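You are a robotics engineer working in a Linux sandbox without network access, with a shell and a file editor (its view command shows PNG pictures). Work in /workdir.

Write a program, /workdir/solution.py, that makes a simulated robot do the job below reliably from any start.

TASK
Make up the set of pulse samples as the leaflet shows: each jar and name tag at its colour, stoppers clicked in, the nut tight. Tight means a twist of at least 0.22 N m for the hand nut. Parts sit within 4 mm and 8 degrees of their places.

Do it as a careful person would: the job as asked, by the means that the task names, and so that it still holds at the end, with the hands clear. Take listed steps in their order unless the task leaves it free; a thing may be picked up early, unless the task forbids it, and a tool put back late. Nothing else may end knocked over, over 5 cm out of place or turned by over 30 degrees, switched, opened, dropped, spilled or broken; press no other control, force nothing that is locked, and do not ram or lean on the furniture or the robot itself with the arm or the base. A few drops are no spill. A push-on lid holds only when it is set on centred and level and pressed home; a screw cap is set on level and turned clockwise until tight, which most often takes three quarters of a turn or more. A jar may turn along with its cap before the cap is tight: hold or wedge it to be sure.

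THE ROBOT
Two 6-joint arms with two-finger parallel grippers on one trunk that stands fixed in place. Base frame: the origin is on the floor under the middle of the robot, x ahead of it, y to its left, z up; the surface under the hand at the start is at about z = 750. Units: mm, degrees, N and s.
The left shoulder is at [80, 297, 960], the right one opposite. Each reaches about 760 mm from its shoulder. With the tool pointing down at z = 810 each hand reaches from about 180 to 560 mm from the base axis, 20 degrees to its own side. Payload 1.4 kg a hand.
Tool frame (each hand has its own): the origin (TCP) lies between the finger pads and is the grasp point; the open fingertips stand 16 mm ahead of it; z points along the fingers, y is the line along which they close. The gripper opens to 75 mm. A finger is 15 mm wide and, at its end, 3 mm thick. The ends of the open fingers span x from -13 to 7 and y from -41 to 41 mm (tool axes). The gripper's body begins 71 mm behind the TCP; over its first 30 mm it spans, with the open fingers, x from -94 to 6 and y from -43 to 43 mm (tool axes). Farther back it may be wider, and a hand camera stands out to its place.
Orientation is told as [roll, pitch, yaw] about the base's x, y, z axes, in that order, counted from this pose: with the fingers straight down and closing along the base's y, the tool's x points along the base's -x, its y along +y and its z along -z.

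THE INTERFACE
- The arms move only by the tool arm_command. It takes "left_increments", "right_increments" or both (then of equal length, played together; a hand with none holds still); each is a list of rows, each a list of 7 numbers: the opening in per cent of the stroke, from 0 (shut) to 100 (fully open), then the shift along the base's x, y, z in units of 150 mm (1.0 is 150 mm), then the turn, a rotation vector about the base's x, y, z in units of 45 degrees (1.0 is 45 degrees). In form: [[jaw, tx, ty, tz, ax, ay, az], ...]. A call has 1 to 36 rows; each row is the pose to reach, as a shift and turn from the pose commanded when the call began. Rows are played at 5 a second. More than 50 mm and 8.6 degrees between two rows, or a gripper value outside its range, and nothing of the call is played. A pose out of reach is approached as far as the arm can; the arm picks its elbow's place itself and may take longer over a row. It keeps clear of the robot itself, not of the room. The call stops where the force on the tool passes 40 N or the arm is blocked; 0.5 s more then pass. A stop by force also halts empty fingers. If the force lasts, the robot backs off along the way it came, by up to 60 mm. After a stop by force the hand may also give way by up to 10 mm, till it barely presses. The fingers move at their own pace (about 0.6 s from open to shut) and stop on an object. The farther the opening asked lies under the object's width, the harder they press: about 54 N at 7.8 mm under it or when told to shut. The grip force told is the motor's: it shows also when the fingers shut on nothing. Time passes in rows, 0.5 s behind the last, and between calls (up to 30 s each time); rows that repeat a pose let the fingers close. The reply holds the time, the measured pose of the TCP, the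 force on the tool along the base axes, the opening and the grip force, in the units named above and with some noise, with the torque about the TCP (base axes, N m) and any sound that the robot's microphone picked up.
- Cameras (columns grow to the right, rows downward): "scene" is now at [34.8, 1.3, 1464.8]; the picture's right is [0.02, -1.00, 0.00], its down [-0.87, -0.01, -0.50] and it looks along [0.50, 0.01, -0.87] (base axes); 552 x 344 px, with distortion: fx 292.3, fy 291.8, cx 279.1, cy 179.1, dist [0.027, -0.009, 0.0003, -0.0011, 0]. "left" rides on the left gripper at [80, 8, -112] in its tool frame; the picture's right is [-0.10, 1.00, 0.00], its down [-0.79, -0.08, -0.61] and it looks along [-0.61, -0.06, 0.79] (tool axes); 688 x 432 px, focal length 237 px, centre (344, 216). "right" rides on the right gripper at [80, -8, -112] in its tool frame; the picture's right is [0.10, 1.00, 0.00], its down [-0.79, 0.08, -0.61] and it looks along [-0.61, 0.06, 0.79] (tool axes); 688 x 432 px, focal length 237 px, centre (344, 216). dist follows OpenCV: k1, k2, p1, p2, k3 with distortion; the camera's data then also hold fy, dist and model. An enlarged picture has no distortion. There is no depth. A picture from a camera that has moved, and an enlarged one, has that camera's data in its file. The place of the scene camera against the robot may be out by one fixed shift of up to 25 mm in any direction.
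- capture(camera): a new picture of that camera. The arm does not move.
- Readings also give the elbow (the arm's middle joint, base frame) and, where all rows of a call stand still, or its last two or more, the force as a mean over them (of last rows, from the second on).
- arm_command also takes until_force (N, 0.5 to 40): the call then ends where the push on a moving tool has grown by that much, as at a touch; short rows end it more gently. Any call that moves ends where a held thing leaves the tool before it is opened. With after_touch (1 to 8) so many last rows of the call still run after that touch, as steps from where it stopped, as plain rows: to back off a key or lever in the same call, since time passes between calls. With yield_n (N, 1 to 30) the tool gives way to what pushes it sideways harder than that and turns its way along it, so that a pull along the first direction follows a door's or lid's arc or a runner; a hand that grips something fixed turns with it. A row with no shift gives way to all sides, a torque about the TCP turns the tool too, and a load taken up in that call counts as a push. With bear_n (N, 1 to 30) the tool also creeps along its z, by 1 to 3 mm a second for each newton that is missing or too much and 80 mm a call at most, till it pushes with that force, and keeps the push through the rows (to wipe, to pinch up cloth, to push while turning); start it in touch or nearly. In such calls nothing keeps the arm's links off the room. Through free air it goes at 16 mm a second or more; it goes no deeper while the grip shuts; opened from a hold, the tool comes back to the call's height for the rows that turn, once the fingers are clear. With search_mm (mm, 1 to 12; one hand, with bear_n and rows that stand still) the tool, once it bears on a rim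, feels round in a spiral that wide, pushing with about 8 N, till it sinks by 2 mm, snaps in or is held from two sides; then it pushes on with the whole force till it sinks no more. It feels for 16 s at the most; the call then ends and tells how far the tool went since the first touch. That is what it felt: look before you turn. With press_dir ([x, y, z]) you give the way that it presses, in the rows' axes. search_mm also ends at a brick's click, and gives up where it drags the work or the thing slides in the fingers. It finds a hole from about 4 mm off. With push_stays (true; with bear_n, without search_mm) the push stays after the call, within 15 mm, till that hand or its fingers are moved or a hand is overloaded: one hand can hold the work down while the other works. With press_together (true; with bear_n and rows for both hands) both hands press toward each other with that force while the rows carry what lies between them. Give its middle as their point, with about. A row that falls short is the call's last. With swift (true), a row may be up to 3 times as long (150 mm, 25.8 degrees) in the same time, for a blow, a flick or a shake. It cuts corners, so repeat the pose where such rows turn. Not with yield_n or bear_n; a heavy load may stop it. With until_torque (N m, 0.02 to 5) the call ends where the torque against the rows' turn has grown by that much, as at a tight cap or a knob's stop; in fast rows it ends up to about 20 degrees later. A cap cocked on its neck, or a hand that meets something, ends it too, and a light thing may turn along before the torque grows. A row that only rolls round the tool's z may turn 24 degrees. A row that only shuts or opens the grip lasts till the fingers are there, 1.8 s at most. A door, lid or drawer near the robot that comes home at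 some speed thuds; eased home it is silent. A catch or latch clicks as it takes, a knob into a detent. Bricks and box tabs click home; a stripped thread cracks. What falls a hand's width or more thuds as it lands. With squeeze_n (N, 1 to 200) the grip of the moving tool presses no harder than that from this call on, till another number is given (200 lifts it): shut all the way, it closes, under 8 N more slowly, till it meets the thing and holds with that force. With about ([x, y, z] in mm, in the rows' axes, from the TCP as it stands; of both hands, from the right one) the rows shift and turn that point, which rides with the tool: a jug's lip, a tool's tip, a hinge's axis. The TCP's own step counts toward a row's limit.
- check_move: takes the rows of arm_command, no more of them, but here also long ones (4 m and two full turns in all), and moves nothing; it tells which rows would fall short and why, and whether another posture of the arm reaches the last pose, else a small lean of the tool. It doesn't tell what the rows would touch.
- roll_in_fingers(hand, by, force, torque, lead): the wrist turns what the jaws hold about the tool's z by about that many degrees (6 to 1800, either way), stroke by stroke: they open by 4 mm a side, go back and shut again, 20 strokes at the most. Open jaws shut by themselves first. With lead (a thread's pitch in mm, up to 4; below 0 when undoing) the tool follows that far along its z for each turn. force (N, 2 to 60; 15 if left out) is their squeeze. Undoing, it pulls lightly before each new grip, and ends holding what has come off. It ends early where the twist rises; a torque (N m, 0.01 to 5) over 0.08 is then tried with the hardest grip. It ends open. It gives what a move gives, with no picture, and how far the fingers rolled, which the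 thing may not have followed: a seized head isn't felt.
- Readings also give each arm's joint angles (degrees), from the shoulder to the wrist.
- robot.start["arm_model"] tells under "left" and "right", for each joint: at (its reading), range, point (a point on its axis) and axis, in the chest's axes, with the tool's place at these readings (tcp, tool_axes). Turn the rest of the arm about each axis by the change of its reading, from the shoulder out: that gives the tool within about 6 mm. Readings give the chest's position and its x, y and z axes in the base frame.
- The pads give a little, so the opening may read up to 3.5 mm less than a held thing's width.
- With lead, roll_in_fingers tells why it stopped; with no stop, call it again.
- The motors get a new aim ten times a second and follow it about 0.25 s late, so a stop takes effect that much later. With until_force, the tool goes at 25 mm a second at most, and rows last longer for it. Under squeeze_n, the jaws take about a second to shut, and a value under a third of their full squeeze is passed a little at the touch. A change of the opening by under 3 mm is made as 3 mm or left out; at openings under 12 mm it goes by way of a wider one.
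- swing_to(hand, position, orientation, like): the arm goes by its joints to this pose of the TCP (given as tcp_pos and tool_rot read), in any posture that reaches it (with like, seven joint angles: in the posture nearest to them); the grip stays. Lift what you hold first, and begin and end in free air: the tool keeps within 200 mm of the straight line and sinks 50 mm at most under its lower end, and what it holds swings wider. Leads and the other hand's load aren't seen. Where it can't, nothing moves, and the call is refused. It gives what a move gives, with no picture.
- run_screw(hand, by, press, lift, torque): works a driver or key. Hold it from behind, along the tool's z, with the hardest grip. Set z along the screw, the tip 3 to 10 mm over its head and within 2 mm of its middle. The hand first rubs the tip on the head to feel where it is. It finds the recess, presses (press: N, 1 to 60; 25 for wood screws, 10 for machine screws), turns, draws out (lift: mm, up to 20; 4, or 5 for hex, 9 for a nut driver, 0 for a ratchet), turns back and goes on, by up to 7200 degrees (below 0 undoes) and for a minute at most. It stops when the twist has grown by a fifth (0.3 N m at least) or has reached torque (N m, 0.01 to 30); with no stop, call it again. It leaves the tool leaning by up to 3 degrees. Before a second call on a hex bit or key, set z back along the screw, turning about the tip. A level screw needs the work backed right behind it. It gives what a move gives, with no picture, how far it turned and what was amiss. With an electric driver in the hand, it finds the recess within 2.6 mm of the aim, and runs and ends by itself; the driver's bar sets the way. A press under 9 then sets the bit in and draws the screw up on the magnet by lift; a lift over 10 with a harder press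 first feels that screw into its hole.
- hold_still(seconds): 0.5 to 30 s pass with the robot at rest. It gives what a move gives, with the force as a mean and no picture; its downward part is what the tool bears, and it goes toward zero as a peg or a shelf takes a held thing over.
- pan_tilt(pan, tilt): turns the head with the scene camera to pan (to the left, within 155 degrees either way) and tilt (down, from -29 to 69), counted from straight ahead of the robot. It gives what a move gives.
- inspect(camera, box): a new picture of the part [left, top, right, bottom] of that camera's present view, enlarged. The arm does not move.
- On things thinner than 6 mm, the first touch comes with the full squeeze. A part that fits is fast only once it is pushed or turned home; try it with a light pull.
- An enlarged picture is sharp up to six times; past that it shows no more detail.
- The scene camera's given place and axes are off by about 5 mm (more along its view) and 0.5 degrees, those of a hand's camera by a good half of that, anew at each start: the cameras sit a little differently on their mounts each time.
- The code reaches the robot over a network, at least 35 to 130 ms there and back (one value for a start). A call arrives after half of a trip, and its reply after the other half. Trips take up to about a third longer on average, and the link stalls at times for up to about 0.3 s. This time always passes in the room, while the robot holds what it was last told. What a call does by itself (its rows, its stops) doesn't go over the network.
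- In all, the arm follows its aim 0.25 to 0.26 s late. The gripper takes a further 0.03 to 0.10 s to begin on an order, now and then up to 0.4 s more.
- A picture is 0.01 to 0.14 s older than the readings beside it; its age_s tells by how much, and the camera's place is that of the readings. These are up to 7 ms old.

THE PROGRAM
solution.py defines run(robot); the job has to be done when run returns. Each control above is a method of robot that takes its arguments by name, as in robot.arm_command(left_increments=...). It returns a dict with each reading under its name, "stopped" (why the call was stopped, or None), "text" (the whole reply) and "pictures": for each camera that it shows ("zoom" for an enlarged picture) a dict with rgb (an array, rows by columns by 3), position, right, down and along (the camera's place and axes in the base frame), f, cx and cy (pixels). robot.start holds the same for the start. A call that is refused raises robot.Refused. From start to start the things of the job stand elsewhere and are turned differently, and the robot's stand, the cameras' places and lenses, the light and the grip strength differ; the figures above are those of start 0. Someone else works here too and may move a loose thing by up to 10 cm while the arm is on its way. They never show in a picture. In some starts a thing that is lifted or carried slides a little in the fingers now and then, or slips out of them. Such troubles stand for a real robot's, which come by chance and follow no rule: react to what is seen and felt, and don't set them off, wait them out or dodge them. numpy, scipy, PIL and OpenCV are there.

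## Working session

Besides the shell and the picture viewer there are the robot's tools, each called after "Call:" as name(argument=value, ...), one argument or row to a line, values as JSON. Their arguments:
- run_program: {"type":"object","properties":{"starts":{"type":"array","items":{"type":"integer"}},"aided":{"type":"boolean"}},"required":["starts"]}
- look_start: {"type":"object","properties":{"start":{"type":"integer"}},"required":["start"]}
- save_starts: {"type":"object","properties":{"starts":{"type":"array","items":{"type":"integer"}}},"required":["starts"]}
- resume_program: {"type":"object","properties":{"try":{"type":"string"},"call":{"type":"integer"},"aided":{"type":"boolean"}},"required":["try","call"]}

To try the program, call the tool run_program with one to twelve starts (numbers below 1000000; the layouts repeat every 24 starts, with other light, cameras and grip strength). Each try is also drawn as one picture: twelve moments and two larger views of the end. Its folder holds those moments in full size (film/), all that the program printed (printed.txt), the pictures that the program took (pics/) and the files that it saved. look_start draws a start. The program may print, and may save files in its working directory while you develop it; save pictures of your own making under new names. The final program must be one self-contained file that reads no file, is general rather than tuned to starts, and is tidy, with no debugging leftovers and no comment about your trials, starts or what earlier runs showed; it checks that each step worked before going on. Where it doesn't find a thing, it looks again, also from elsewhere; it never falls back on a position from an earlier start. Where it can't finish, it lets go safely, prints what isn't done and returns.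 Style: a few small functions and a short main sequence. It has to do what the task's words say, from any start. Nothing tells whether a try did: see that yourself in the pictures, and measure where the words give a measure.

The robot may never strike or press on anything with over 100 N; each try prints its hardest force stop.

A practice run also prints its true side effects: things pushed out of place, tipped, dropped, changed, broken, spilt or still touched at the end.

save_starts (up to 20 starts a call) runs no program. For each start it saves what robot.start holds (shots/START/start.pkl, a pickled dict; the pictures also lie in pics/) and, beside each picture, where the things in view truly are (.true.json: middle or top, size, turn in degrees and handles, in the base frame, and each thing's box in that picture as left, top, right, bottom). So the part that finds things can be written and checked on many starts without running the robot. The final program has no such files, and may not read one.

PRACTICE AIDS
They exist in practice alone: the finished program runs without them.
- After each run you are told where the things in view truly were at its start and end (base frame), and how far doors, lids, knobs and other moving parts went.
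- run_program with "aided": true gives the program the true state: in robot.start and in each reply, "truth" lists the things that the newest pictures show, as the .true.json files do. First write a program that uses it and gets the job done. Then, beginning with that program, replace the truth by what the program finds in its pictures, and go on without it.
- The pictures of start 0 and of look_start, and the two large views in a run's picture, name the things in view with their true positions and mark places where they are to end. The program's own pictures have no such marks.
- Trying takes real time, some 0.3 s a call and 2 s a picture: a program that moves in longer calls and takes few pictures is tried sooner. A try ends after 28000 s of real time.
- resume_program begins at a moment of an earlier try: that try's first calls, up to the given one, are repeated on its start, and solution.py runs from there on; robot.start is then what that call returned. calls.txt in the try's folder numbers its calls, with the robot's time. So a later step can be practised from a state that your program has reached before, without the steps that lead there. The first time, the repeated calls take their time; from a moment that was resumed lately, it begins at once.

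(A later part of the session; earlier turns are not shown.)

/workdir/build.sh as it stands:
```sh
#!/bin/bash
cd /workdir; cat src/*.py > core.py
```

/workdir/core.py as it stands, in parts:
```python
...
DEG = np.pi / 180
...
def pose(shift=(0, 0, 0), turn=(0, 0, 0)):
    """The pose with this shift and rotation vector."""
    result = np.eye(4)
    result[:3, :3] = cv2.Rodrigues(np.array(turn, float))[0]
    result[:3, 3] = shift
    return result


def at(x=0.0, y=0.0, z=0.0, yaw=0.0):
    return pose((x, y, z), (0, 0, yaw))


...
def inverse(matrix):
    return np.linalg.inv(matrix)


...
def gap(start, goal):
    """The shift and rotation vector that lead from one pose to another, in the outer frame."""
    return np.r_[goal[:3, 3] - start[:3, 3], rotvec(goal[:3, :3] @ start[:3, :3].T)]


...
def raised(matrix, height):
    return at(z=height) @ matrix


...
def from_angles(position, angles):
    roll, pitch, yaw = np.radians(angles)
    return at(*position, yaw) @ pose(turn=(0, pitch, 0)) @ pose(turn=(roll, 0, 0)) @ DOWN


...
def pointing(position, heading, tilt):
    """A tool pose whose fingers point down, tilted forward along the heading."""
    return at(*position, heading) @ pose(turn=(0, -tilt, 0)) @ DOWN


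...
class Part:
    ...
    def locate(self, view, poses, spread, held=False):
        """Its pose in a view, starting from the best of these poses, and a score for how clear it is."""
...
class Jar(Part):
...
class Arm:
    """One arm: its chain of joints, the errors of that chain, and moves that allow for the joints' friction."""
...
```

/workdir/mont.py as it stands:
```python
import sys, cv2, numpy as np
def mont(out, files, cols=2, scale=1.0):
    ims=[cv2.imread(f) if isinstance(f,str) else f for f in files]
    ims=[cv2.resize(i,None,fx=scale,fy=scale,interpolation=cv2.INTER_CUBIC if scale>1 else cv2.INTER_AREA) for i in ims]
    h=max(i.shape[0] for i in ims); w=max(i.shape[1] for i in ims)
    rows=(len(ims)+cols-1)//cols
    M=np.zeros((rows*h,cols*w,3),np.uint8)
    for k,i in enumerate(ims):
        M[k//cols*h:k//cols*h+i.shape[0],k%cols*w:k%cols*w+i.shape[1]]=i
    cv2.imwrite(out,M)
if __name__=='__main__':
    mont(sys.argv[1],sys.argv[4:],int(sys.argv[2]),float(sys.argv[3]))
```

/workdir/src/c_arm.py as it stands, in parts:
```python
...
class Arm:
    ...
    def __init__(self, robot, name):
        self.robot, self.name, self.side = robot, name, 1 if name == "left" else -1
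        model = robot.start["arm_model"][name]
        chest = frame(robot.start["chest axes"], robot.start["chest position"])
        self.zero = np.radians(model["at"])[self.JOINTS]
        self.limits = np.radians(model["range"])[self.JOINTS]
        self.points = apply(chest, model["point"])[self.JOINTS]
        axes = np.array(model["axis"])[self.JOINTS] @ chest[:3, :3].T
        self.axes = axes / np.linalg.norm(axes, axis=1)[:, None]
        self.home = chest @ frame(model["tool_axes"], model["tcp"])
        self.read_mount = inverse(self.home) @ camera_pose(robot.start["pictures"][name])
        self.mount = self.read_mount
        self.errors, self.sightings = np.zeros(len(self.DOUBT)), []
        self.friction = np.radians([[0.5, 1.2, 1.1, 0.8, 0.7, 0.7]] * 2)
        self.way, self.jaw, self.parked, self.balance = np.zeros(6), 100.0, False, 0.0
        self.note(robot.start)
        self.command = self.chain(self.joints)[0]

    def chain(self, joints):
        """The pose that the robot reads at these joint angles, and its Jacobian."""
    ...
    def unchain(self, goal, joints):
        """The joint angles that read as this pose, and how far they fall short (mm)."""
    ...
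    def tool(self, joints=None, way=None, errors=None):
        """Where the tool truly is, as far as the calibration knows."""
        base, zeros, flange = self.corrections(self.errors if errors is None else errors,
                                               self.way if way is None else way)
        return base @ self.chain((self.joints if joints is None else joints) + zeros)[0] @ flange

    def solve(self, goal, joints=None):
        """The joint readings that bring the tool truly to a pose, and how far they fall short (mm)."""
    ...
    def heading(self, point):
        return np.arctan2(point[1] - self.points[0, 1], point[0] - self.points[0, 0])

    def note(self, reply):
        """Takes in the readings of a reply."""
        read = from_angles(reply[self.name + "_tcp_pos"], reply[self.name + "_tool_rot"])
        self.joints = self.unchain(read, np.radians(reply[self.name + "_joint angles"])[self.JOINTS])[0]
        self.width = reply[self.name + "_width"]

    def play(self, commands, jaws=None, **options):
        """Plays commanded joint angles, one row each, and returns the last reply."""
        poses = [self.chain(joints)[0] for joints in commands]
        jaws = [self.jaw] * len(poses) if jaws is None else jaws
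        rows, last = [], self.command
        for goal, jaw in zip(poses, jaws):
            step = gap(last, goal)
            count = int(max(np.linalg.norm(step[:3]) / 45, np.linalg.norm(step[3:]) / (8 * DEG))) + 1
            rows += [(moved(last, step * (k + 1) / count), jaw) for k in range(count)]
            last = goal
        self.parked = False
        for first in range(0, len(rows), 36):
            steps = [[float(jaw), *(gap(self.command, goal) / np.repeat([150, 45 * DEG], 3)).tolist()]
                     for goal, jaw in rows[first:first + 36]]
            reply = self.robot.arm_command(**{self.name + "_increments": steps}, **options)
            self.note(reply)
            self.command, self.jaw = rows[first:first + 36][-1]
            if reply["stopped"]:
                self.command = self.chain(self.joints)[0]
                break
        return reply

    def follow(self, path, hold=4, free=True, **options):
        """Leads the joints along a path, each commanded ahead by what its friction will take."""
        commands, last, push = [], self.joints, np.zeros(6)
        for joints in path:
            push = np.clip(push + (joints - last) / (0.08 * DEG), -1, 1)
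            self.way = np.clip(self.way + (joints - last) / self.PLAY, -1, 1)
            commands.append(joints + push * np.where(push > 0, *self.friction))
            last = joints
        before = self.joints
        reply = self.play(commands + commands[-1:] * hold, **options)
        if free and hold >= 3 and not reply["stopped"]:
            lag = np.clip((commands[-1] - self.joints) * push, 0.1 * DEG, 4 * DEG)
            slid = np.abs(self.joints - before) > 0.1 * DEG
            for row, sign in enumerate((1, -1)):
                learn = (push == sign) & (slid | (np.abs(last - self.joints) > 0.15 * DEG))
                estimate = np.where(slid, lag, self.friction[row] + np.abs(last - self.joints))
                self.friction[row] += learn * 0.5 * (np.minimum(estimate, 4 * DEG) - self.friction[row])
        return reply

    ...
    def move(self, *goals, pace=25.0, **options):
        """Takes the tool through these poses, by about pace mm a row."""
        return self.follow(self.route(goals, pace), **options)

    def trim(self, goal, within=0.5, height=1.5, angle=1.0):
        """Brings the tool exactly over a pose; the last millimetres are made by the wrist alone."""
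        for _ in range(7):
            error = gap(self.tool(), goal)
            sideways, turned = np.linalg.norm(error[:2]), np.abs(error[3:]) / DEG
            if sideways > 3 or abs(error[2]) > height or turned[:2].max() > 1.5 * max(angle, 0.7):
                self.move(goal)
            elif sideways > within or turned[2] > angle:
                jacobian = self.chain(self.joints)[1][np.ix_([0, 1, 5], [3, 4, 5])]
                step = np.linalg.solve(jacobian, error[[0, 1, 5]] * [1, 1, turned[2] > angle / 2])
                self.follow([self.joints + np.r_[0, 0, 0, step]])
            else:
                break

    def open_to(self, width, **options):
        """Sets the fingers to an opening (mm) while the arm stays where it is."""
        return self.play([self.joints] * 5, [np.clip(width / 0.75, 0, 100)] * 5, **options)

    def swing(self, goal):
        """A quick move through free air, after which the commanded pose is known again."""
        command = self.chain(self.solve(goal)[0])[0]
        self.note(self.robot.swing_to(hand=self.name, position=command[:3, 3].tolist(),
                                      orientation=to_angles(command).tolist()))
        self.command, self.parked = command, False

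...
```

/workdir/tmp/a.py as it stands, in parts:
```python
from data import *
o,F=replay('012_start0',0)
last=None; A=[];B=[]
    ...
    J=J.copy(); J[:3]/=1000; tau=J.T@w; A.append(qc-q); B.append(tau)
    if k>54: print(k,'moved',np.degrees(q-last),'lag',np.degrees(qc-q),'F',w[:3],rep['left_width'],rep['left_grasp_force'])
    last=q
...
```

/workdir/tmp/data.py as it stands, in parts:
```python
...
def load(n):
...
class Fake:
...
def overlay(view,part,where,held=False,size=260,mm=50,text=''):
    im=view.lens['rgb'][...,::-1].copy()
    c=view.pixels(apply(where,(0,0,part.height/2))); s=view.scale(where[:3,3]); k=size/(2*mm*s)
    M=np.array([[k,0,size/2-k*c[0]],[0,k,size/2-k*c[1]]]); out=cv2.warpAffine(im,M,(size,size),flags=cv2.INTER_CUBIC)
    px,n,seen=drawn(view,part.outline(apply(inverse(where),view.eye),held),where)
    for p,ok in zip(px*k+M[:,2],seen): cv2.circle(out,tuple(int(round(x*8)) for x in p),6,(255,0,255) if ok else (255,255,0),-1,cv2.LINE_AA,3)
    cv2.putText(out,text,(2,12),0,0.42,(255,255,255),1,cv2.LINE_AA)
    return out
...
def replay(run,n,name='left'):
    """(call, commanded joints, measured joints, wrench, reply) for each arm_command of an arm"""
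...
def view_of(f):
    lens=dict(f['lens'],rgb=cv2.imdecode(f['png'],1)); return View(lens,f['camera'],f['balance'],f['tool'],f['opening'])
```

```bash
cd /workdir/tmp && cat > r12.py <<'E'
from data import *
out,F=replay('012_start0',0,'left')
for k,qc,q,w,J,rep,kw in out:
    if k>50: print(k,len(kw['left_increments']),'q',np.degrees(q),'lag',np.degrees(qc-q),'F',w,rep['left_width'])
print(out[-3][5]['text'])
E
python r12.py
```

```text
55 12 q [  1.7   -6.5  143.28  26.3   93.59  -0.36] lag [ 0.46  0.72  0.67 -0.88  0.5   0.67] F [-0.5   1.8   2.2  -0.04  0.08 -0.09] 56.8
57 5 q [  1.61  -6.55 143.29  25.75  92.95  -0.16] lag [ 0.05 -0.03  0.05 -0.45 -0.61  0.62] F [ 2.    0.6   1.6   0.06  0.07 -0.06] 56.8
58 5 q [  1.67  -6.52 143.2   26.12  92.97  -0.11] lag [-0.06 -0.03  0.09  0.79 -0.7   0.17] F [ 2.7   0.4   0.1   0.02 -0.07 -0.03] 56.8
59 5 q [  1.58  -6.4  143.15  26.44  92.94  -0.2 ] lag [ 0.09 -0.12  0.05  0.83 -0.    0.1 ] F [ 0.5  -0.6   0.    0.02 -0.06 -0.01] 56.8
60 9 q [  2.33   1.64 149.19  12.26  93.56  -0.14] lag [ 0.11  0.48  0.5  -0.3   0.37 -1.  ] F [ 0.8   1.8   3.8  -0.09  0.04  0.06] 56.8
61 5 q [  1.73   1.42 149.15  12.28  93.25  -0.81] lag [-0.24 -1.42 -1.11  0.97 -0.51 -0.52] F [ 0.6  -1.9  -3.5   0.02 -0.02  0.05] 56.8
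62 5 q [  1.72   1.32 148.86  12.4   93.43  -0.54] lag [-0.16 -1.48 -1.02  1.11 -0.01  0.71] F [ 0.6   0.   -5.1   0.   -0.03 -0.08] 56.8
63 5 q [  1.67   1.41 148.86  12.39  93.32  -0.58] lag [ 0.05 -0.1  -0.01  0.01  0.11  0.04] F [-0.4   0.1   0.5  -0.04  0.01  0.01] 44.2
64 9 q [  1.69  -3.61 146.53  19.95  93.33  -0.57] lag [-0.22 -1.41 -1.5   1.28 -0.08 -0.36] F [ 0.3   0.   -4.7   0.01 -0.07 -0.05] 44.2
65 20 q [23.12 33.64 93.89 34.69 93.61  0.32] lag [ 0.22  1.24  1.06 -1.25 -0.77 -1.04] F [ 0.6  -0.2   2.9   0.06  0.04  0.08] 44.2
67 6 q [23.14 32.7  98.86 29.82 92.96 -0.42] lag [ 0.37 -1.79  0.9  -1.53 -0.61 -0.52] F [ 6.5  -2.8  -2.2   0.07  0.05  0.07] 44.2
68 5 q [23.13 32.62 99.1  28.97 92.95 -0.14] lag [ 0.39 -1.96  0.53 -1.01 -0.27  0.62] F [ 6.1  -1.8  -2.3   0.11  0.05 -0.05] 44.2
69 5 q [23.1  32.58 99.02 29.3  92.94 -0.17] lag [ 0.42 -2.1  -1.36  0.99 -0.18  0.8 ] F [ 1.    0.6  -4.3   0.05 -0.08 -0.05] 44.2
70 5 q [23.14 32.64 98.39 29.56 92.99 -0.04] lag [ 0.46 -2.33 -0.85 -0.07 -0.16  0.66] F [ 0.2   0.9  -4.5   0.02 -0.05 -0.02] 44.2
71 5 q [23.19 32.67 98.58 30.06 92.9   0.29] lag [-0.05 -0.03 -0.19  0.71 -0.86  0.45] F [ 0.2   0.   -1.    0.05 -0.07 -0.05] 44.2
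72 5 q [23.21 32.08 99.3  28.92 93.05  0.12] lag [ 0.37 -1.96  0.37 -0.71  0.06 -0.77] F [ 7.3  -2.9  -1.7   0.02  0.07  0.05] 44.2
73 5 q [23.23 32.17 99.47 28.27 92.96  0.14] lag [-0.02 -0.08 -0.17 -0.5  -0.86 -1.07] F [ 1.4  -0.7   0.    0.06  0.06  0.04] 44.2
74 5 q [23.17 32.23 99.42 29.22 92.84 -0.49] lag [ 0.23  0.99 -1.56  0.82 -0.14 -0.61] F [-4.9   2.   -0.3   0.   -0.09  0.09] 44.2
75 10 q [23.27 32.85 99.74 28.3  93.1  -0.29] lag [ 0.35  2.21  1.16 -2.94  0.35  0.64] F [-2.5   1.8   8.8   0.07  0.3  -0.06] 44.2
76 5 q [23.2  33.13 99.94 27.32 93.08 -0.36] lag [ 0.07 -0.28 -0.19  0.98  0.03  0.07] F [ 0.5  -0.2   0.2  -0.01 -0.05  0.01] 57.3
77 11 q [22.84 27.08 92.22 40.67 93.02 -0.51] lag [-0.06 -1.56 -1.36  0.83 -0.16 -0.59] F [-0.5  -0.4  -3.5  -0.03 -0.04  0.06] 57.3
time: 126.8
left_tcp_pos: [450.7, 142.0, 819.0]
left_tool_rot: [3.2, -19.1, -23.6]
left_force: [-2.5, 1.8, 8.8]
left_mean force: [-1.91, 1.21, 8.31]
left_wrist_torque: [0.07, 0.3, -0.06]
left_width: 44.2
left_grasp_force: 54.2
left_joint angles: [23.3, 32.9, 0.0, 99.7, 28.3, 93.1, -0.3]
left_elbow: [210.1, 235.2, 1181.9]
right_tcp_pos: [76.3, -490.8, 992.5]
right_tool_rot: [-0.8, 3.2, -89.1]
right_force: [0.6, -2.2, 0.5]
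right_mean force: [0.72, -2.29, 0.81]
right_wrist_torque: [-0.04, 0.07, -0.04]
right_width: 0.0
right_grasp_force: 41.9
right_joint angles: [-85.4, -5.1, 0.0, 107.2, 81.0, 90.6, 3.7]
right_elbow: [60.0, -297.0, 1222.8]
left joints allow a turn about the tool's z of: [120.0, -120.0]
chest position: [-0.1, 0.1, 960.0]
chest axes: [[1.0, 0.0, 0.0001], [0.0, 1.0, 0.0], [-0.0001, 0.0, 1.0]]
head pan, tilt: [0.9, 60.0]
```

```bash
cd /workdir && cp solution.py tmp/sol_012.py && cat > solution.py <<'E'
import sys; sys.path.insert(0,'/workdir')
from dev import *
import itertools
@guarded
def run(robot):
    a=Arm(robot,'left'); rng=np.random.default_rng(1)
    base=pointing((440,140,900),-22*DEG,15*DEG)
    a.move(base)
    F=np.radians([0.5,1.2,1.1,0.8,0.7,0.7])
    def dither(q,amp,half,n,hold=3):
        J=a.chain(q)[1]
        sg=min((np.array(s) for s in itertools.product((1,-1),repeat=6)),key=lambda s:max(np.linalg.norm(J[:3]@(s*F))/45,np.linalg.norm(J[3:]@(s*F))/(8*DEG)))
        return [q+sg*F*amp*(1-k/n)*(-1)**k for k in range(n) for _ in range(half)]+[q]*hold
    for name,par in (('ff',None),('a2 h1 n16',(2,1,16)),('a3 h1 n24',(3,1,24)),('a2 h2 n12',(2,2,12)),('a2 h3 n10',(2,3,10))):
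        E=[];Q=[];t0=time.time()
        for k in range(6):
            goal=at(*rng.uniform(-6,6,3))@base
            q=a.solve(goal,a.joints)[0]
            if par is None: rep=a.move(goal)
            else: rep=a.play(dither(q,*par))
            E.append(gap(goal,a.tool())[:3]); Q.append((a.joints-q)/DEG)
        E=np.array(E);Q=np.array(Q)
        print(name,'mean',E.mean(0),'sd',E.std(0),'q mean',Q.mean(0),'sd',Q.std(0),'t',rep['time'],f'real {time.time()-t0:.0f}')
E
echo
```

```text
(no output)
```

Call:
run_program(
  starts=[0],
)

```text
start 0: the program ran to its end; ended at 155 s after 31 calls; force stops 0; side effects: none; picture: runs/013_start0/film.png
truly, at the start (base frame, mm): black sample jar middle [562.0, 396.0, 781.0], turned -13.0 degrees; black name tag middle [535.0, 73.0, 772.0], turned -100.0 degrees; red sample jar middle [294.0, 300.0, 781.0], turned 163.0 degrees; red name tag middle [543.0, -168.0, 772.0], turned -86.0 degrees; green sample jar middle [560.0, 317.0, 781.0], turned -130.0 degrees; green name tag middle [546.0, 138.0, 772.0], turned -100.0 degrees; yellow sample jar middle [604.0, 558.0, 781.0], turned 9.0 degrees; yellow name tag middle [557.0, 203.0, 772.0], turned -100.0 degrees; white sample jar middle [454.0, 320.0, 781.0], turned -173.0 degrees; white name tag middle [533.0, -36.0, 772.0], turned -86.0 degrees; orange sample jar middle [395.0, 412.0, 781.0], turned -101.0 degrees; orange name tag middle [538.0, -102.0, 772.0], turned -86.0 degrees; keeper bar middle [621.0, 18.0, 769.0], turned -90.0 degrees; small stopper middle [404.0, -270.0, 765.0], turned 65.0 degrees; small stopper middle [408.0, -339.0, 765.0], turned 80.0 degrees; small stopper middle [481.0, -323.0, 765.0], turned 33.0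 degrees
truly, at the end (base frame, mm): black sample jar middle [562.0, 396.0, 781.0], turned -13.0 degrees; black name tag middle [535.0, 73.0, 772.0], turned -100.0 degrees; red sample jar middle [294.0, 300.0, 781.0], turned 163.0 degrees; red name tag middle [543.0, -168.0, 772.0], turned -86.0 degrees; green sample jar middle [560.0, 317.0, 781.0], turned -130.0 degrees; green name tag middle [546.0, 138.0, 772.0], turned -100.0 degrees; yellow sample jar middle [604.0, 558.0, 781.0], turned 9.0 degrees; yellow name tag middle [557.0, 203.0, 772.0], turned -100.0 degrees; white sample jar middle [454.0, 320.0, 781.0], turned -173.0 degrees; white name tag middle [533.0, -36.0, 772.0], turned -86.0 degrees; orange sample jar middle [395.0, 412.0, 781.0], turned -101.0 degrees; orange name tag middle [538.0, -102.0, 772.0], turned -86.0 degrees; keeper bar middle [621.0, 18.0, 769.0], turned -90.0 degrees; small stopper middle [404.0, -270.0, 765.0], turned 65.0 degrees; small stopper middle [408.0, -339.0, 765.0], turned 80.0 degrees; small stopper middle [481.0, -323.0, 765.0], turned 33.0 degrees
ff mean [-0.31  1.15 -1.14] sd [1.37 1.3  2.9 ] q mean [-0.12  0.04  0.2  -0.06  0.02 -0.09] sd [0.09 0.32 0.36 0.25 0.14 0.11] t 12.7 real 8
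a2 h1 n16 mean [-1.09  0.99 -3.03] sd [0.64 1.56 2.86] q mean [-0.02  0.2   0.37 -0.15  0.12  0.06] sd [0.23 0.51 0.23 0.17 0.1  0.28] t 39.2 real 24
a3 h1 n24 mean [-1.66  0.7  -4.16] sd [0.18 0.4  1.8 ] q mean [ 0.07  0.31  0.46 -0.2   0.21  0.12] sd [0.05 0.34 0.19 0.16 0.08 0.07] t 75.4 real 31
a2 h2 n12 mean [-0.58  0.92 -2.58] sd [0.68 0.37 1.03] q mean [-0.05  0.24  0.21 -0.1   0.07 -0.02] sd [0.03 0.14 0.19 0.1  0.05 0.07] t 111.5 real 30
a2 h3 n10 mean [-0.02  0.51 -2.29] sd [0.64 0.65 1.51] q mean [-0.04  0.36 -0.04  0.01  0.05 -0.05] sd [0.1  0.22 0.16 0.12 0.09 0.08] t 154.8 real 34
real 130s calls 31
```

```bash
cd /workdir/tmp && cat > r12b.py <<'E'
from data import *
LOG,F=pickle.load(open('/workdir/runs/012_start0/log.pkl','rb'))
j=Jar('j','red',None); ims=[]
for f in F:
    v=view_of(f); print(f['n'],'tool',v.tool[:3,3],'eye',v.eye,'where',f['where'][:3,3],f['score'], 'in tool', (inverse(v.tool)@f['where'])[:3,3])
    ims.append(overlay(v,j,f['where'],size=480,mm=42))
    w,s=j.locate(v,f['where'][None],(8,8,8,0.05,0.05,0.01)); print('  free z',w[:3,3],s)
    ims.append(overlay(v,j,w,size=480,mm=42))
mont('o.png',ims[:4],2,1)
E
python r12b.py
```

```text
56 tool [283.99 299.14 837.95] eye [179.02 305.43 929.54] where [287.01 297.53 749.68] 0.7663155 in tool [19.31 -1.87 86.17]
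  free z [287.14 297.52 749.47] 0.7675048
66 tool [453.81 146.77 831.82] eye [356.72 189.91 922.14] where [458.91 145.09 782.4 ] 0.9732243 in tool [ 7.86  0.05 49.08]
  free z [458.45 145.29 782.97] 0.96643585
78 tool [449.64 148.24 881.02] eye [350.13 194.56 967.02] where [459.43 141.91 758.05] 0.18164875 in tool [ 26.2   -2.05 120.69]
  free z [460.78 141.92 757.1 ] 0.19141953
```

View /workdir/tmp/o.png

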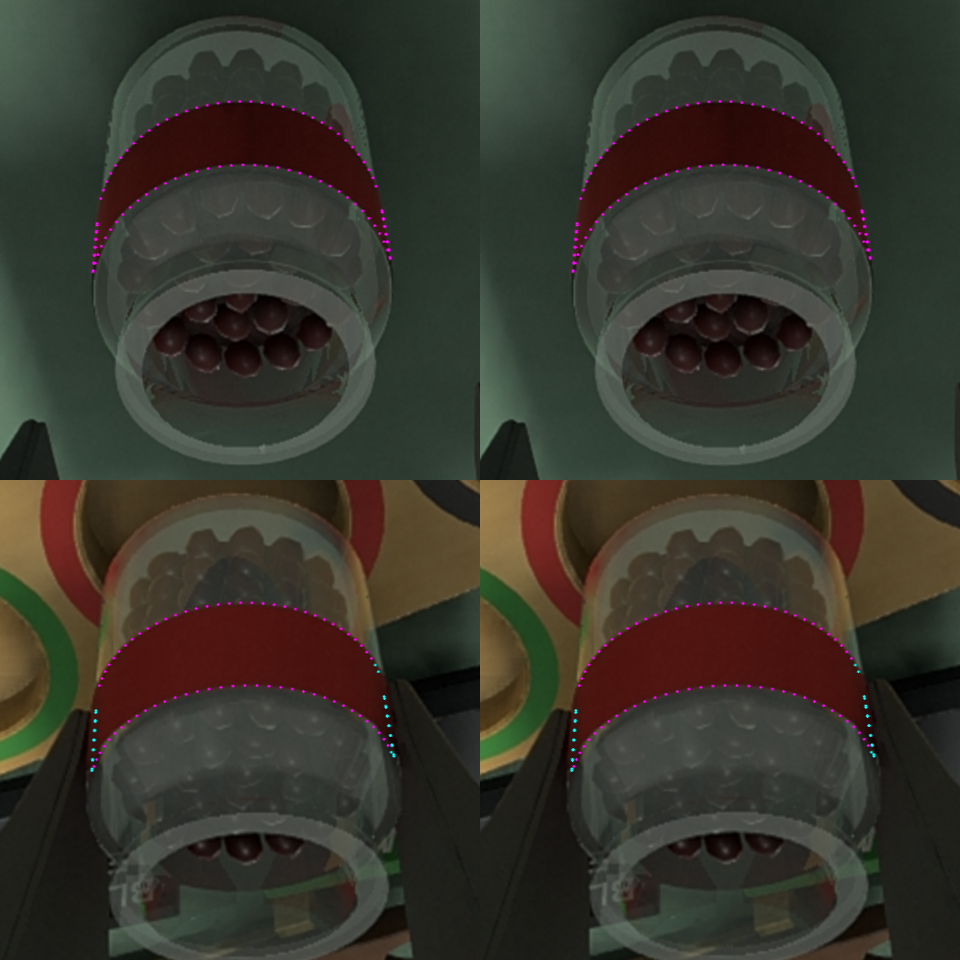

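```bash
cd /workdir/tmp && cat > r12c.py <<'E'
from data import *
LOG,F=pickle.load(open('/workdir/runs/012_start0/log.pkl','rb'))
a=Arm(Fake(0),'left')
for k,f,kw,rep in LOG:
    if 'left_tcp_pos' in rep and (55<=k<=76 or 36<k<48):
        q=np.radians(rep['left_joint angles'])[a.JOINTS]; read=from_angles(rep['left_tcp_pos'],rep['left_tool_rot'])
        g=gap(a.chain(q)[0],read)
        print(k,f[:7],rep['left_tcp_pos'],rep['left_tool_rot'],rep['left_joint angles'],g[:3],g[3:]/DEG)
E
python r12c.py
```

```text
38 arm_com [49.0, 518.6, 993.2] [4.9, -2.5, 84.0] [-88.4, -4.8, 0.0, 105.9, 76.0, 94.7, -4.4] [-0.28 -0.09 -0.24] [-0.03 -0.    0.01]
40 arm_com [49.0, 518.3, 993.1] [4.9, -2.4, 84.0] [-88.4, -4.8, 0.0, 106.0, 76.0, 94.7, -4.4] [-0.27  0.01  0.04] [-0.03  0.01  0.01]
42 arm_com [49.1, 517.9, 993.0] [4.9, -2.4, 84.0] [-88.4, -4.8, 0.0, 106.1, 76.0, 94.7, -4.4] [-0.16  0.02  0.33] [0.07 0.   0.01]
44 arm_com [49.1, 517.7, 992.9] [4.9, -2.3, 84.0] [-88.4, -4.8, 0.0, 106.1, 76.0, 94.7, -4.4] [-0.16 -0.18  0.23] [-0.03  0.01  0.01]
46 arm_com [49.1, 517.4, 992.8] [4.9, -2.3, 84.0] [-88.4, -4.9, 0.0, 106.2, 76.0, 94.7, -4.4] [-0.15 -0.02  0.17] [-0.03  0.01  0.01]
55 arm_com [289.8, 303.9, 842.5] [3.7, -16.9, -2.1] [1.7, -6.4, 0.0, 143.2, 26.3, 93.5, -0.4] [-0.29  0.24  0.05] [ 0.08 -0.03  0.06]
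57 arm_com [292.1, 302.2, 842.8] [3.0, -17.5, -1.8] [1.6, -6.5, 0.0, 143.2, 25.8, 93.0, -0.2] [-0.29 -0.19 -0.18] [-0.06 -0.01  0.01]
58 arm_com [291.1, 302.0, 842.9] [3.0, -17.2, -1.8] [1.6, -6.5, 0.0, 143.2, 26.1, 92.9, -0.2] [-0.01 -0.14  0.09] [ 0.04 -0.01  0.04]
59 arm_com [289.8, 302.4, 842.5] [3.0, -16.8, -1.8] [1.6, -6.5, 0.0, 143.2, 26.4, 93.0, -0.2] [-0.05 -0.07 -0.18] [-0.05  0.09  0.01]
60 arm_com [287.5, 301.2, 796.8] [3.6, -16.9, -2.5] [2.3, 1.7, 0.0, 149.1, 12.2, 93.5, -0.2] [-0.75  0.03 -0.13] [0.04 0.09 0.04]
61 arm_com [288.3, 303.2, 797.7] [3.5, -17.1, -2.6] [1.8, 1.5, 0.0, 149.1, 12.3, 93.3, -0.8] [-0.08  0.16  0.1 ] [-0.04 -0.05  0.04]
62 arm_com [290.3, 303.5, 799.1] [3.6, -17.4, -2.3] [1.7, 1.4, 0.0, 148.8, 12.4, 93.4, -0.5] [-0.16  0.06  0.12] [ 0.04 -0.03 -0.04]
63 arm_com [290.0, 303.4, 798.7] [3.5, -17.3, -2.3] [1.7, 1.4, 0.0, 148.9, 12.3, 93.3, -0.6] [-0.14  0.17  0.04] [0.02 0.06 0.05]
64 arm_com [288.0, 303.4, 821.9] [3.5, -17.1, -2.3] [1.7, -3.6, 0.0, 146.5, 19.9, 93.4, -0.6] [-0.41 -0.17 -0.12] [-0.08  0.07  0.02]
65 arm_com [458.2, 141.1, 836.2] [3.5, -17.8, -22.8] [23.1, 33.6, 0.0, 93.9, 34.7, 93.6, 0.2] [-0.06 -0.22 -0.25] [-0.02  0.02  0.1 ]
67 arm_com [450.5, 142.8, 823.0] [3.1, -18.6, -23.6] [23.1, 32.7, 0.0, 98.8, 29.8, 92.9, -0.4] [-0.44  0.07 -0.29] [ 0.09  0.05 -0.04]
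68 arm_com [452.5, 141.8, 823.0] [3.0, -19.3, -23.3] [23.1, 32.7, 0.0, 99.0, 29.0, 92.9, -0.2] [-0.33  0.04  0.11] [ 0.02 -0.02  0.04]
69 arm_com [451.9, 142.3, 823.5] [3.0, -19.1, -23.3] [23.1, 32.6, 0.0, 99.0, 29.3, 92.9, -0.2] [0.01 0.14 0.11] [ 0.03 -0.02  0.04]
70 arm_com [454.2, 141.0, 825.7] [3.0, -19.4, -23.2] [23.1, 32.6, 0.0, 98.5, 29.5, 93.0, -0.1] [ 0.13 -0.47  0.15] [-0.03  0.01  0.02]
71 arm_com [450.8, 141.5, 824.3] [2.8, -18.7, -22.9] [23.2, 32.7, 0.0, 98.5, 30.1, 92.8, 0.2] [-0.14  0.38 -0.12] [ 0.07 -0.02  0.13]
72 arm_com [452.5, 141.2, 825.9] [3.0, -19.7, -23.1] [23.2, 32.2, 0.0, 99.2, 29.0, 93.0, 0.1] [-0.02  0.04  0.4 ] [-0.   -0.1   0.03]
73 arm_com [453.7, 140.2, 825.0] [2.9, -20.1, -23.1] [23.2, 32.2, 0.0, 99.3, 28.4, 92.9, 0.1] [-0.45  0.06 -0.44] [ 0.04 -0.01  0.03]
74 arm_com [450.4, 142.3, 824.1] [3.0, -19.1, -23.7] [23.2, 32.3, 0.0, 99.3, 29.3, 92.9, -0.5] [-0.23  0.15 -0.05] [-0.07  0.    0.03]
75 arm_com [450.7, 142.0, 819.0] [3.2, -19.1, -23.6] [23.3, 32.9, 0.0, 99.7, 28.3, 93.1, -0.3] [-0.03  0.23  0.2 ] [-0.01 -0.01  0.04]
76 arm_com [452.9, 141.6, 816.8] [3.2, -19.6, -23.6] [23.2, 33.1, 0.0, 99.9, 27.3, 93.0, -0.4] [-0.28  0.31 -0.35] [0.08 0.05 0.06]
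```

```bash
cd /workdir && python - <<'E'
import re
s=open('src/c_arm.py').read()
old=s[s.index('        read = from_angles(reply'):s.index('        self.width = reply')]
new='''        joints = np.radians(reply[self.name + "_joint angles"])[self.JOINTS]
        read, jacobian = self.chain(joints)
        self.joints = joints + np.linalg.pinv(jacobian[:3]) @ (reply[self.name + "_tcp_pos"] - read[:3, 3])
'''
s=s.replace(old,new)
open('src/c_arm.py','w').write(s)
E
./build.sh; cat > solution.py <<'E'
import sys; sys.path.insert(0,'/workdir')
from dev import *
@guarded
def run(robot):
    a=Arm(robot,'left'); rng=np.random.default_rng(1)
    base=pointing((440,140,900),-22*DEG,15*DEG)
    a.move(base)
    F=np.radians([0.5,1.2,1.1,0.7,0.65,0.65])
    print('wrist steps')
    for k in range(10):
        st=np.r_[0,0,0,rng.uniform(0.1,0.7,3)*rng.choice([-1,1],3)]*DEG
        q0=a.joints; c=q0+st+np.sign(st)*F; a.play([c]*(3 if k%2 else 6))
        print(k,'step',st[3:]/DEG,'went',(a.joints-q0)/DEG,'lag',(c-a.joints)[3:]/DEG)
    print('J2 steps')
    for k in range(6):
        st=np.r_[0,rng.uniform(0.4,1)*(1 if k%3<2 else -2),0,0,0,0]*DEG
        q0=a.joints; c=q0+st+np.sign(st)*F; a.play([q0+np.sign(st)*F*0.7+(c-q0-np.sign(st)*F*0.7)*min(1,i/4) for i in range(8)])
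        print(k,'step',st[1]/DEG,'went',(a.joints-q0)/DEG,'lag',(c-a.joints)[1]/DEG)
    print('whole arm, then holds')
    for k in range(4):
        g=raised(base,-15 if k%2==0 else 15)
        a.move(g,pace=5); c=a.unchain(a.command,a.joints)[0]; print('lag',(c-a.joints)/DEG,gap(g,a.tool())[:3])
        a.note(robot.hold_still(seconds=2)); print('  +2s',(c-a.joints)/DEG)
    print('press')
    K=np.array([80,80,80,10,10,10.])
    a.jaw=0; D=[]
    for tilt,p in ((15,(300,60)),(35,(300,20)),(50,(330,-120))):
        h=a.heading(p); g=pointing((*p,800),h,tilt*DEG)
        a.move(raised(g,90),g)
        a.move(raised(g,-45),pace=4,free=False); q0=a.joints; J=a.chain(q0)[1]; t0=a.tool()
        print('touch',t0[:3,3])
        last=0
        for f in (5,10,15,20,25,15,5):
            cs=[q0+J[:3].T@[0,0,-x]/1000/K for x in np.linspace(last,f,4)[1:]]; last=f
            rep=a.play(cs+cs[-1:]*4)
            if rep['stopped']: break
            w=np.r_[rep['left_mean force'],np.array(rep['left_wrist_torque'])*1000]
            print(f,'w',w,'lag',(cs[-1]-a.joints)/DEG,'tau',a.chain(a.joints)[1].T@w/1000,'moved',gap(t0,a.tool())[:3])
        a.move(raised(g,90))
E
echo
```

```text
(no output)
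```

Call:
run_program(
  starts=[0],
)

```text
start 0: the program crashed; ended at 91 s after 41 calls; force stops 0; side effects: none; picture: runs/014_start0/film.png
truly, at the start (base frame, mm): black sample jar middle [562.0, 396.0, 781.0], turned -13.0 degrees; black name tag middle [535.0, 73.0, 772.0], turned -100.0 degrees; red sample jar middle [294.0, 300.0, 781.0], turned 163.0 degrees; red name tag middle [543.0, -168.0, 772.0], turned -86.0 degrees; green sample jar middle [560.0, 317.0, 781.0], turned -130.0 degrees; green name tag middle [546.0, 138.0, 772.0], turned -100.0 degrees; yellow sample jar middle [604.0, 558.0, 781.0], turned 9.0 degrees; yellow name tag middle [557.0, 203.0, 772.0], turned -100.0 degrees; white sample jar middle [454.0, 320.0, 781.0], turned -173.0 degrees; white name tag middle [533.0, -36.0, 772.0], turned -86.0 degrees; orange sample jar middle [395.0, 412.0, 781.0], turned -101.0 degrees; orange name tag middle [538.0, -102.0, 772.0], turned -86.0 degrees; keeper bar middle [621.0, 18.0, 769.0], turned -90.0 degrees; small stopper middle [404.0, -270.0, 765.0], turned 65.0 degrees; small stopper middle [408.0, -339.0, 765.0], turned 80.0 degrees; small stopper middle [481.0, -323.0, 765.0], turned 33.0 degrees
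truly, at the end (base frame, mm): black sample jar middle [562.0, 396.0, 781.0], turned -13.0 degrees; black name tag middle [535.0, 73.0, 772.0], turned -100.0 degrees; red sample jar middle [294.0, 300.0, 781.0], turned 163.0 degrees; red name tag middle [543.0, -168.0, 772.0], turned -86.0 degrees; green sample jar middle [560.0, 317.0, 781.0], turned -130.0 degrees; green name tag middle [546.0, 138.0, 772.0], turned -100.0 degrees; yellow sample jar middle [604.0, 558.0, 781.0], turned 9.0 degrees; yellow name tag middle [557.0, 203.0, 772.0], turned -100.0 degrees; white sample jar middle [454.0, 320.0, 781.0], turned -173.0 degrees; white name tag middle [533.0, -36.0, 772.0], turned -86.0 degrees; orange sample jar middle [395.0, 412.0, 781.0], turned -101.0 degrees; orange name tag middle [538.0, -102.0, 772.0], turned -86.0 degrees; keeper bar middle [621.0, 18.0, 769.0], turned -90.0 degrees; small stopper middle [404.0, -270.0, 765.0], turned 65.0 degrees; small stopper middle [408.0, -339.0, 765.0], turned 80.0 degrees; small stopper middle [481.0, -323.0, 765.0], turned 33.0 degrees
3]
  +2s [0.59 1.37 0.46 0.61 0.56 0.74]
lag [ 0.44 -1.52 -1.37  0.76  0.1   0.63] [-1.89  0.07 -4.29]
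  +2s [ 0.38 -1.53 -1.25  0.68  0.08  0.64]
lag [-0.23  1.03  0.98 -0.81  0.64 -0.26] [0.11 1.62 0.29]
  +2s [-0.2   0.99  0.95 -0.81  0.63 -0.26]
lag [ 0.42 -1.71 -0.9   0.69 -0.11  0.51] [ 0.93 -0.98 -1.7 ]
  +2s [ 0.44 -1.67 -0.82  0.44 -0.02  0.51]
press
touch [295.62  59.69 769.4 ]
5 w [ -0.4    0.53   5.74  50.   -40.   -20.  ] lag [-0.1   1.25  0.76  0.28  0.11 -0.1 ] tau [-0.01 -1.68 -0.82  0.07  0.07 -0.04] moved [-0.7 -0.7  0.8]
10 w [ -1.06   1.29   9.75 -40.    60.   -40.  ] lag [-0.27  2.3   1.44  0.74  0.1  -0.1 ] tau [-0.01 -2.75 -1.16  0.26 -0.06 -0.03] moved [-1.7 -1.   0.3]
15 w [  0.14  -0.32  14.05  90.   100.    10.  ] lag [-0.14  3.33  2.09  1.3   0.19 -0.1 ] tau [ 0.03 -4.36 -2.7  -0.17 -0.04  0.02] moved [-1.6 -0.4 -0.4]
20 w [  0.06  -0.75  18.46 110.   120.    20.  ] lag [-0.12  4.41  2.71  1.83  0.28 -0.09] tau [ 0.14 -5.76 -3.61 -0.27 -0.1   0.05] moved [-2.  -0.1 -0.9]
25 w [  0.26  -1.05  22.84 160.   190.    40.  ] lag [-0.15  5.57  3.06  2.24  0.4  -0.1 ] tau [ 0.14 -7.07 -4.46 -0.3  -0.13  0.08] moved [-4.3   1.51 -1.9 ]
15 w [ -0.72   0.15  15.67  80.    60.   -40.  ] lag [-0.08  3.34  2.11  1.21  0.3  -0.1 ] tau [ 0.18 -4.73 -2.65  0.   -0.08 -0.02] moved [-1.7 -0.2 -0.3]
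5 w [ 0.08 -0.25  5.98 40.   10.    0.  ] lag [ 0.03  1.28  0.74  0.25  0.19 -0.1 ] tau [ 0.04 -1.9  -1.22 -0.12 -0.    0.  ] moved [-0.4 -0.2  0.9]
touch [297.96  23.27 773.26]
5 w [-0.71  0.62  8.24 90.   60.   20.  ] lag [ 0.11  1.61  0.89  2.28 -0.01 -0.1 ] tau [ 0.03 -2.55 -1.5  -0.49  0.    0.01] moved [-0.   1.   1.4]
10 w [ -0.82   1.43  11.49  10.    30.   -10.  ] lag [ 0.    2.77  1.71  5.04  0.19 -0.1 ] tau [-0.1  -3.61 -2.06 -0.73  0.03 -0.01] moved [-1.6  0.9  0.6]
15 w [  0.45   0.08  15.16  50.   100.   -10.  ] lag [-0.12  3.94  2.53  7.55  0.19 -0.2 ] tau [-0.13 -5.11 -3.64 -1.4   0.02  0.  ] moved [-3.4   1.69 -0.5 ]
real 82s calls 41
Traceback (most recent call last):
  File "/workdir/dev.py", line 49, in run
    try: job(robot)
         ~~~^^^^^^^
  File "solution.py", line 37, in run
    w=np.r_[rep['left_mean force'],np.array(rep['left_wrist_torque'])*1000]
            ~~~^^^^^^^^^^^^^^^^^^^
KeyError: 'left_mean force'
```

```bash
cd /workdir && head -28 runs/014_start0/printed.txt; python - <<'E'
import pickle
L,F=pickle.load(open('/workdir/runs/014_start0/log.pkl','rb'))
print(L[-1][3]['text']); print([ (k,len(v)) for k,v in L[-1][2].items()])
E
```

```text
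wrist steps
0 step [ 0.41  0.67 -0.19] went [-0.18 -0.05  0.03  0.1   0.59 -0.4 ] lag [ 1.01  0.73 -0.44]
1 step [-0.35  0.6   0.35] went [-0.14 -0.01  0.04 -0.36  0.38  0.11] lag [-0.7   0.87  0.89]
2 step [ 0.12 -0.55 -0.42] went [-0.02 -0.01 -0.02 -0.01 -0.59 -0.7 ] lag [ 0.83 -0.61 -0.37]
3 step [ 0.28 -0.37 -0.18] went [-0.    0.02  0.01 -0.01 -0.4  -0.2 ] lag [ 0.99 -0.62 -0.63]
4 step [-0.22 -0.26 -0.55] went [-0.04 -0.03  0.02 -0.26 -0.48 -0.6 ] lag [-0.66 -0.42 -0.6 ]
5 step [-0.69 -0.68  0.53] went [ 0.06  0.02 -0.02 -0.52 -0.72  0.11] lag [-0.86 -0.6   1.08]
6 step [-0.27  0.2  -0.68] went [ 0.01  0.   -0.02 -0.52  0.2  -0.9 ] lag [-0.45  0.65 -0.43]
7 step [-0.47  0.57  0.47] went [ 0.03  0.    0.01 -0.69  0.73  0.39] lag [-0.48  0.49  0.73]
8 step [-0.12 -0.42 -0.38] went [ 0.09 -0.02  0.05 -0.55 -0.3  -0.2 ] lag [-0.28 -0.77 -0.83]
9 step [ 0.61 -0.46  0.26] went [ 0.01 -0.01  0.03  0.04 -0.3   0.2 ] lag [ 1.27 -0.8   0.71]
J2 steps
0 step 0.7056975289129057 went [-0.03  0.68  0.09 -0.1   0.01 -0.1 ] lag 1.2233644507984691
1 step 0.7065333306799197 went [-0.03  0.35 -0.01 -0.04 -0.03  0.01] lag 1.5547995575140794
2 step -1.7036362492426136 went [ 0.15 -1.12 -0.15  0.16  0.12 -0.01] lag -1.7805442428043092
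3 step 0.488753221470974 went [-0.14  0.42  0.17 -0.14 -0.09 -0.  ] lag 1.2733354951524523
4 step 0.8917760314715661 went [ 0.    1.02  0.03  0.02 -0.    0.  ] lag 1.076156938501397
5 step -1.6199442872039085 went [ 0.06 -1.38 -0.17  0.12  0.07  0.01] lag -1.4396715894033294
whole arm, then holds
lag [0.64 1.4  0.5  0.63 0.58 0.73] [-2.03  1.82  0.13]
  +2s [0.59 1.37 0.46 0.61 0.56 0.74]
lag [ 0.44 -1.52 -1.37  0.76  0.1   0.63] [-1.89  0.07 -4.29]
  +2s [ 0.38 -1.53 -1.25  0.68  0.08  0.64]
lag [-0.23  1.03  0.98 -0.81  0.64 -0.26] [0.11 1.62 0.29]
  +2s [-0.2   0.99  0.95 -0.81  0.63 -0.26]
lag [ 0.42 -1.71 -0.9   0.69 -0.11  0.51] [ 0.93 -0.98 -1.7 ]
  +2s [ 0.44 -1.67 -0.82  0.44 -0.02  0.51]
press
time: 90.9
left_tcp_pos: [293.7, 24.4, 772.5]
left_tool_rot: [-0.4, -33.5, -49.2]
left_force: [1.1, -0.1, 15.7]
left_wrist_torque: [0.05, 0.09, -0.03]
left_width: 0.0
left_grasp_force: 41.9
left_joint angles: [49.6, 22.5, 0.0, 136.3, -12.3, 89.9, 0.3]
left_elbow: [138.0, 208.1, 1203.9]
left hand out of reach, approached as far as the arm can: row 1 (row 1: the arm would meet the robot's body; short by 8.0 mm and 2.0 degrees)
right_tcp_pos: [288.4, -414.3, 966.2]
right_tool_rot: [0.3, 1.3, -0.6]
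right_force: [0.9, 0.5, -0.2]
right_wrist_torque: [0.0, -0.01, -0.03]
right_width: 75.0
right_grasp_force: 0.1
right_joint angles: [-22.8, 6.4, 0.0, 101.2, 73.7, 90.2, -22.1]
right_elbow: [106.0, -319.0, 1222.1]
left joints allow a turn about the tool's z of: [60.0, 0.0]
chest position: [-0.1, 0.1, 960.0]
chest axes: [[1.0, 0.0, 0.0002], [0.0, 1.0, 0.0], [-0.0002, 0.0, 1.0]]
head pan, tilt: [0.9, 60.0]
[('left_increments', 7)]
```

```bash
cd /workdir && python - <<'E'
s=open('src/c_arm.py').read()
s=s.replace('''        self.command = self.chain(self.joints)[0]

    def chain''','''        self.aim = self.joints

    def chain''')
a=s.index('    def play(self'); b=s.index('    def follow(self')
s=s[:a]+'''    def play(self, commands, jaws=None, **options):
        """Plays commanded joint angles, one row each, and returns the last reply."""
        rows, last = [], self.aim
        for joints, jaw in zip(commands, jaws or [self.jaw] * len(commands)):
            step = gap(self.chain(last)[0], self.chain(joints)[0])
            count = int(max(np.linalg.norm(step[:3]) / 44, np.linalg.norm(step[3:]) / (8.2 * DEG))) + 1
            rows += [(last + (joints - last) * (k + 1) / count, jaw) for k in range(count)]
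            last = joints
        self.parked = False
        for first in range(0, len(rows), 36):
            start, units = self.chain(self.aim)[0], np.repeat([150, 45 * DEG], 3)
            steps = [[float(jaw), *(gap(start, self.chain(joints)[0]) / units).tolist()]
                     for joints, jaw in rows[first:first + 36]]
            reply = self.robot.arm_command(**{self.name + "_increments": steps}, **options)
            self.note(reply)
            self.aim, self.jaw = rows[first:first + 36][-1]
            if reply["stopped"]:
                self.aim = self.joints
                break
        return reply

'''+s[b:]
a=s.index('    def trim(self'); b=s.index('    def open_to(self')
s=s[:a]+'''    def nudge(self, step, rows=1):
        """Turns some joints a little. One that is being pushed that way is pushed on, so that it does not overshoot."""
        way = np.sign(step)
        lead = np.maximum((self.aim - self.joints) * way, 0.75 * np.where(way > 0, *self.friction))
        start = np.where(way == 0, self.aim, self.joints + way * lead)
        before = self.joints
        reply = self.play([start + step * min(1, (k + 1) / rows) for k in range(rows + 3)])
        self.way = np.clip(self.way + (self.joints - before) * (way != 0) / self.PLAY, -1, 1)
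        return reply

    def dip(self):
        """The tool's shift for each millimetre that the shoulder alone lowers it, and the shoulder's turn for that."""
        shift = self.chain(self.joints)[1][:3, 1]
        return shift / -shift[2], np.eye(6)[1] / -shift[2]

    def trim(self, goal, held=np.eye(4), within=0.4, height=np.inf, angle=2.0):
        """Turns the wrist till the shoulder alone would take the tool, or a thing in it, exactly to a pose.

        Where it is more than height over or under the pose, the shoulder is turned as well.
        """
        boost, last = np.zeros(6), np.zeros(6)
        for k in range(10):
            here, (slope, turn) = self.tool() @ held, self.dip()
            error = gap(here, goal)
            sideways = (error[:3] + slope * error[2])[:2]
            wrist = self.chain(self.joints)[1][:, 3:]
            shifts = wrist[:3] + np.cross(wrist[3:].T, here[:3, 3] - self.tool()[:3, 3]).T
            effect = np.r_[(shifts + np.outer(slope, shifts[2]))[:2], wrist[5:]]
            step = np.r_[0, 0, 0, np.linalg.solve(effect, np.r_[sideways, error[5] * (abs(error[5]) > angle * DEG)])]
            step -= turn * error[2] * (abs(error[2]) > height)
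            print('      trim',k,sideways,round(error[2],1),round(error[5]/DEG,2))
            if np.linalg.norm(sideways) < within and abs(error[2]) < height and abs(error[5]) < angle * DEG:
                break
            step *= np.abs(step) > within / 480
            boost = np.where(step * last > 0.6 * last ** 2, 0.12 * DEG, 0) * np.sign(step)
            self.nudge(step + boost)
            last = step

'''+s[b:]
s=s.replace('''        command = self.chain(self.solve(goal)[0])[0]
''','''        joints = self.solve(goal)[0]
        command = self.chain(joints)[0]
''').replace('self.command, self.parked = command, False','self.aim, self.parked = joints, False')
open('src/c_arm.py','w').write(s)
E
./build.sh; cat > solution.py <<'E'
import sys; sys.path.insert(0,'/workdir')
from dev import *
@guarded
def run(robot):
    a=Arm(robot,'left'); rng=np.random.default_rng(1)
    R=[]
    start=a.chain(a.aim)[0]
    for tilt in (0,15,30,45):
      for turn in (-45,0,45):
        P=[(x,y) for i,x in enumerate((230,270,310,350,390)) for y in (300,200,130,60,0,-60,-130)[::(-1)**i]]
        rows=[[0,*(gap(start,pointing((x,y,775),a.heading((x,y))+turn*DEG,tilt*DEG))/np.repeat([150,45*DEG],3)).tolist()] for x,y in P]
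        try: R.append((tilt,turn,P,robot.check_move(left_increments=rows)['text']))
        except robot.Refused as e: print(e)
    pickle.dump(R,open('probe.pkl','wb'))
    for k in range(8):
        p=np.array([440,rng.uniform(-40,250),900]); g=pointing(p,a.heading(p),rng.uniform(15,30)*DEG)
        a.move(raised(g,16)); a.move(raised(g,4),pace=5)
        a.trim(g)
        slope,turn=a.dip(); h=a.tool()[2,3]-g[2,3]
        a.nudge(turn*(h+3),4); e=gap(g,a.tool())[:3]
        print(k,'after dip',e,'off line',(e+slope*e[2])[:2])
E
echo
```

```text
(no output)
```

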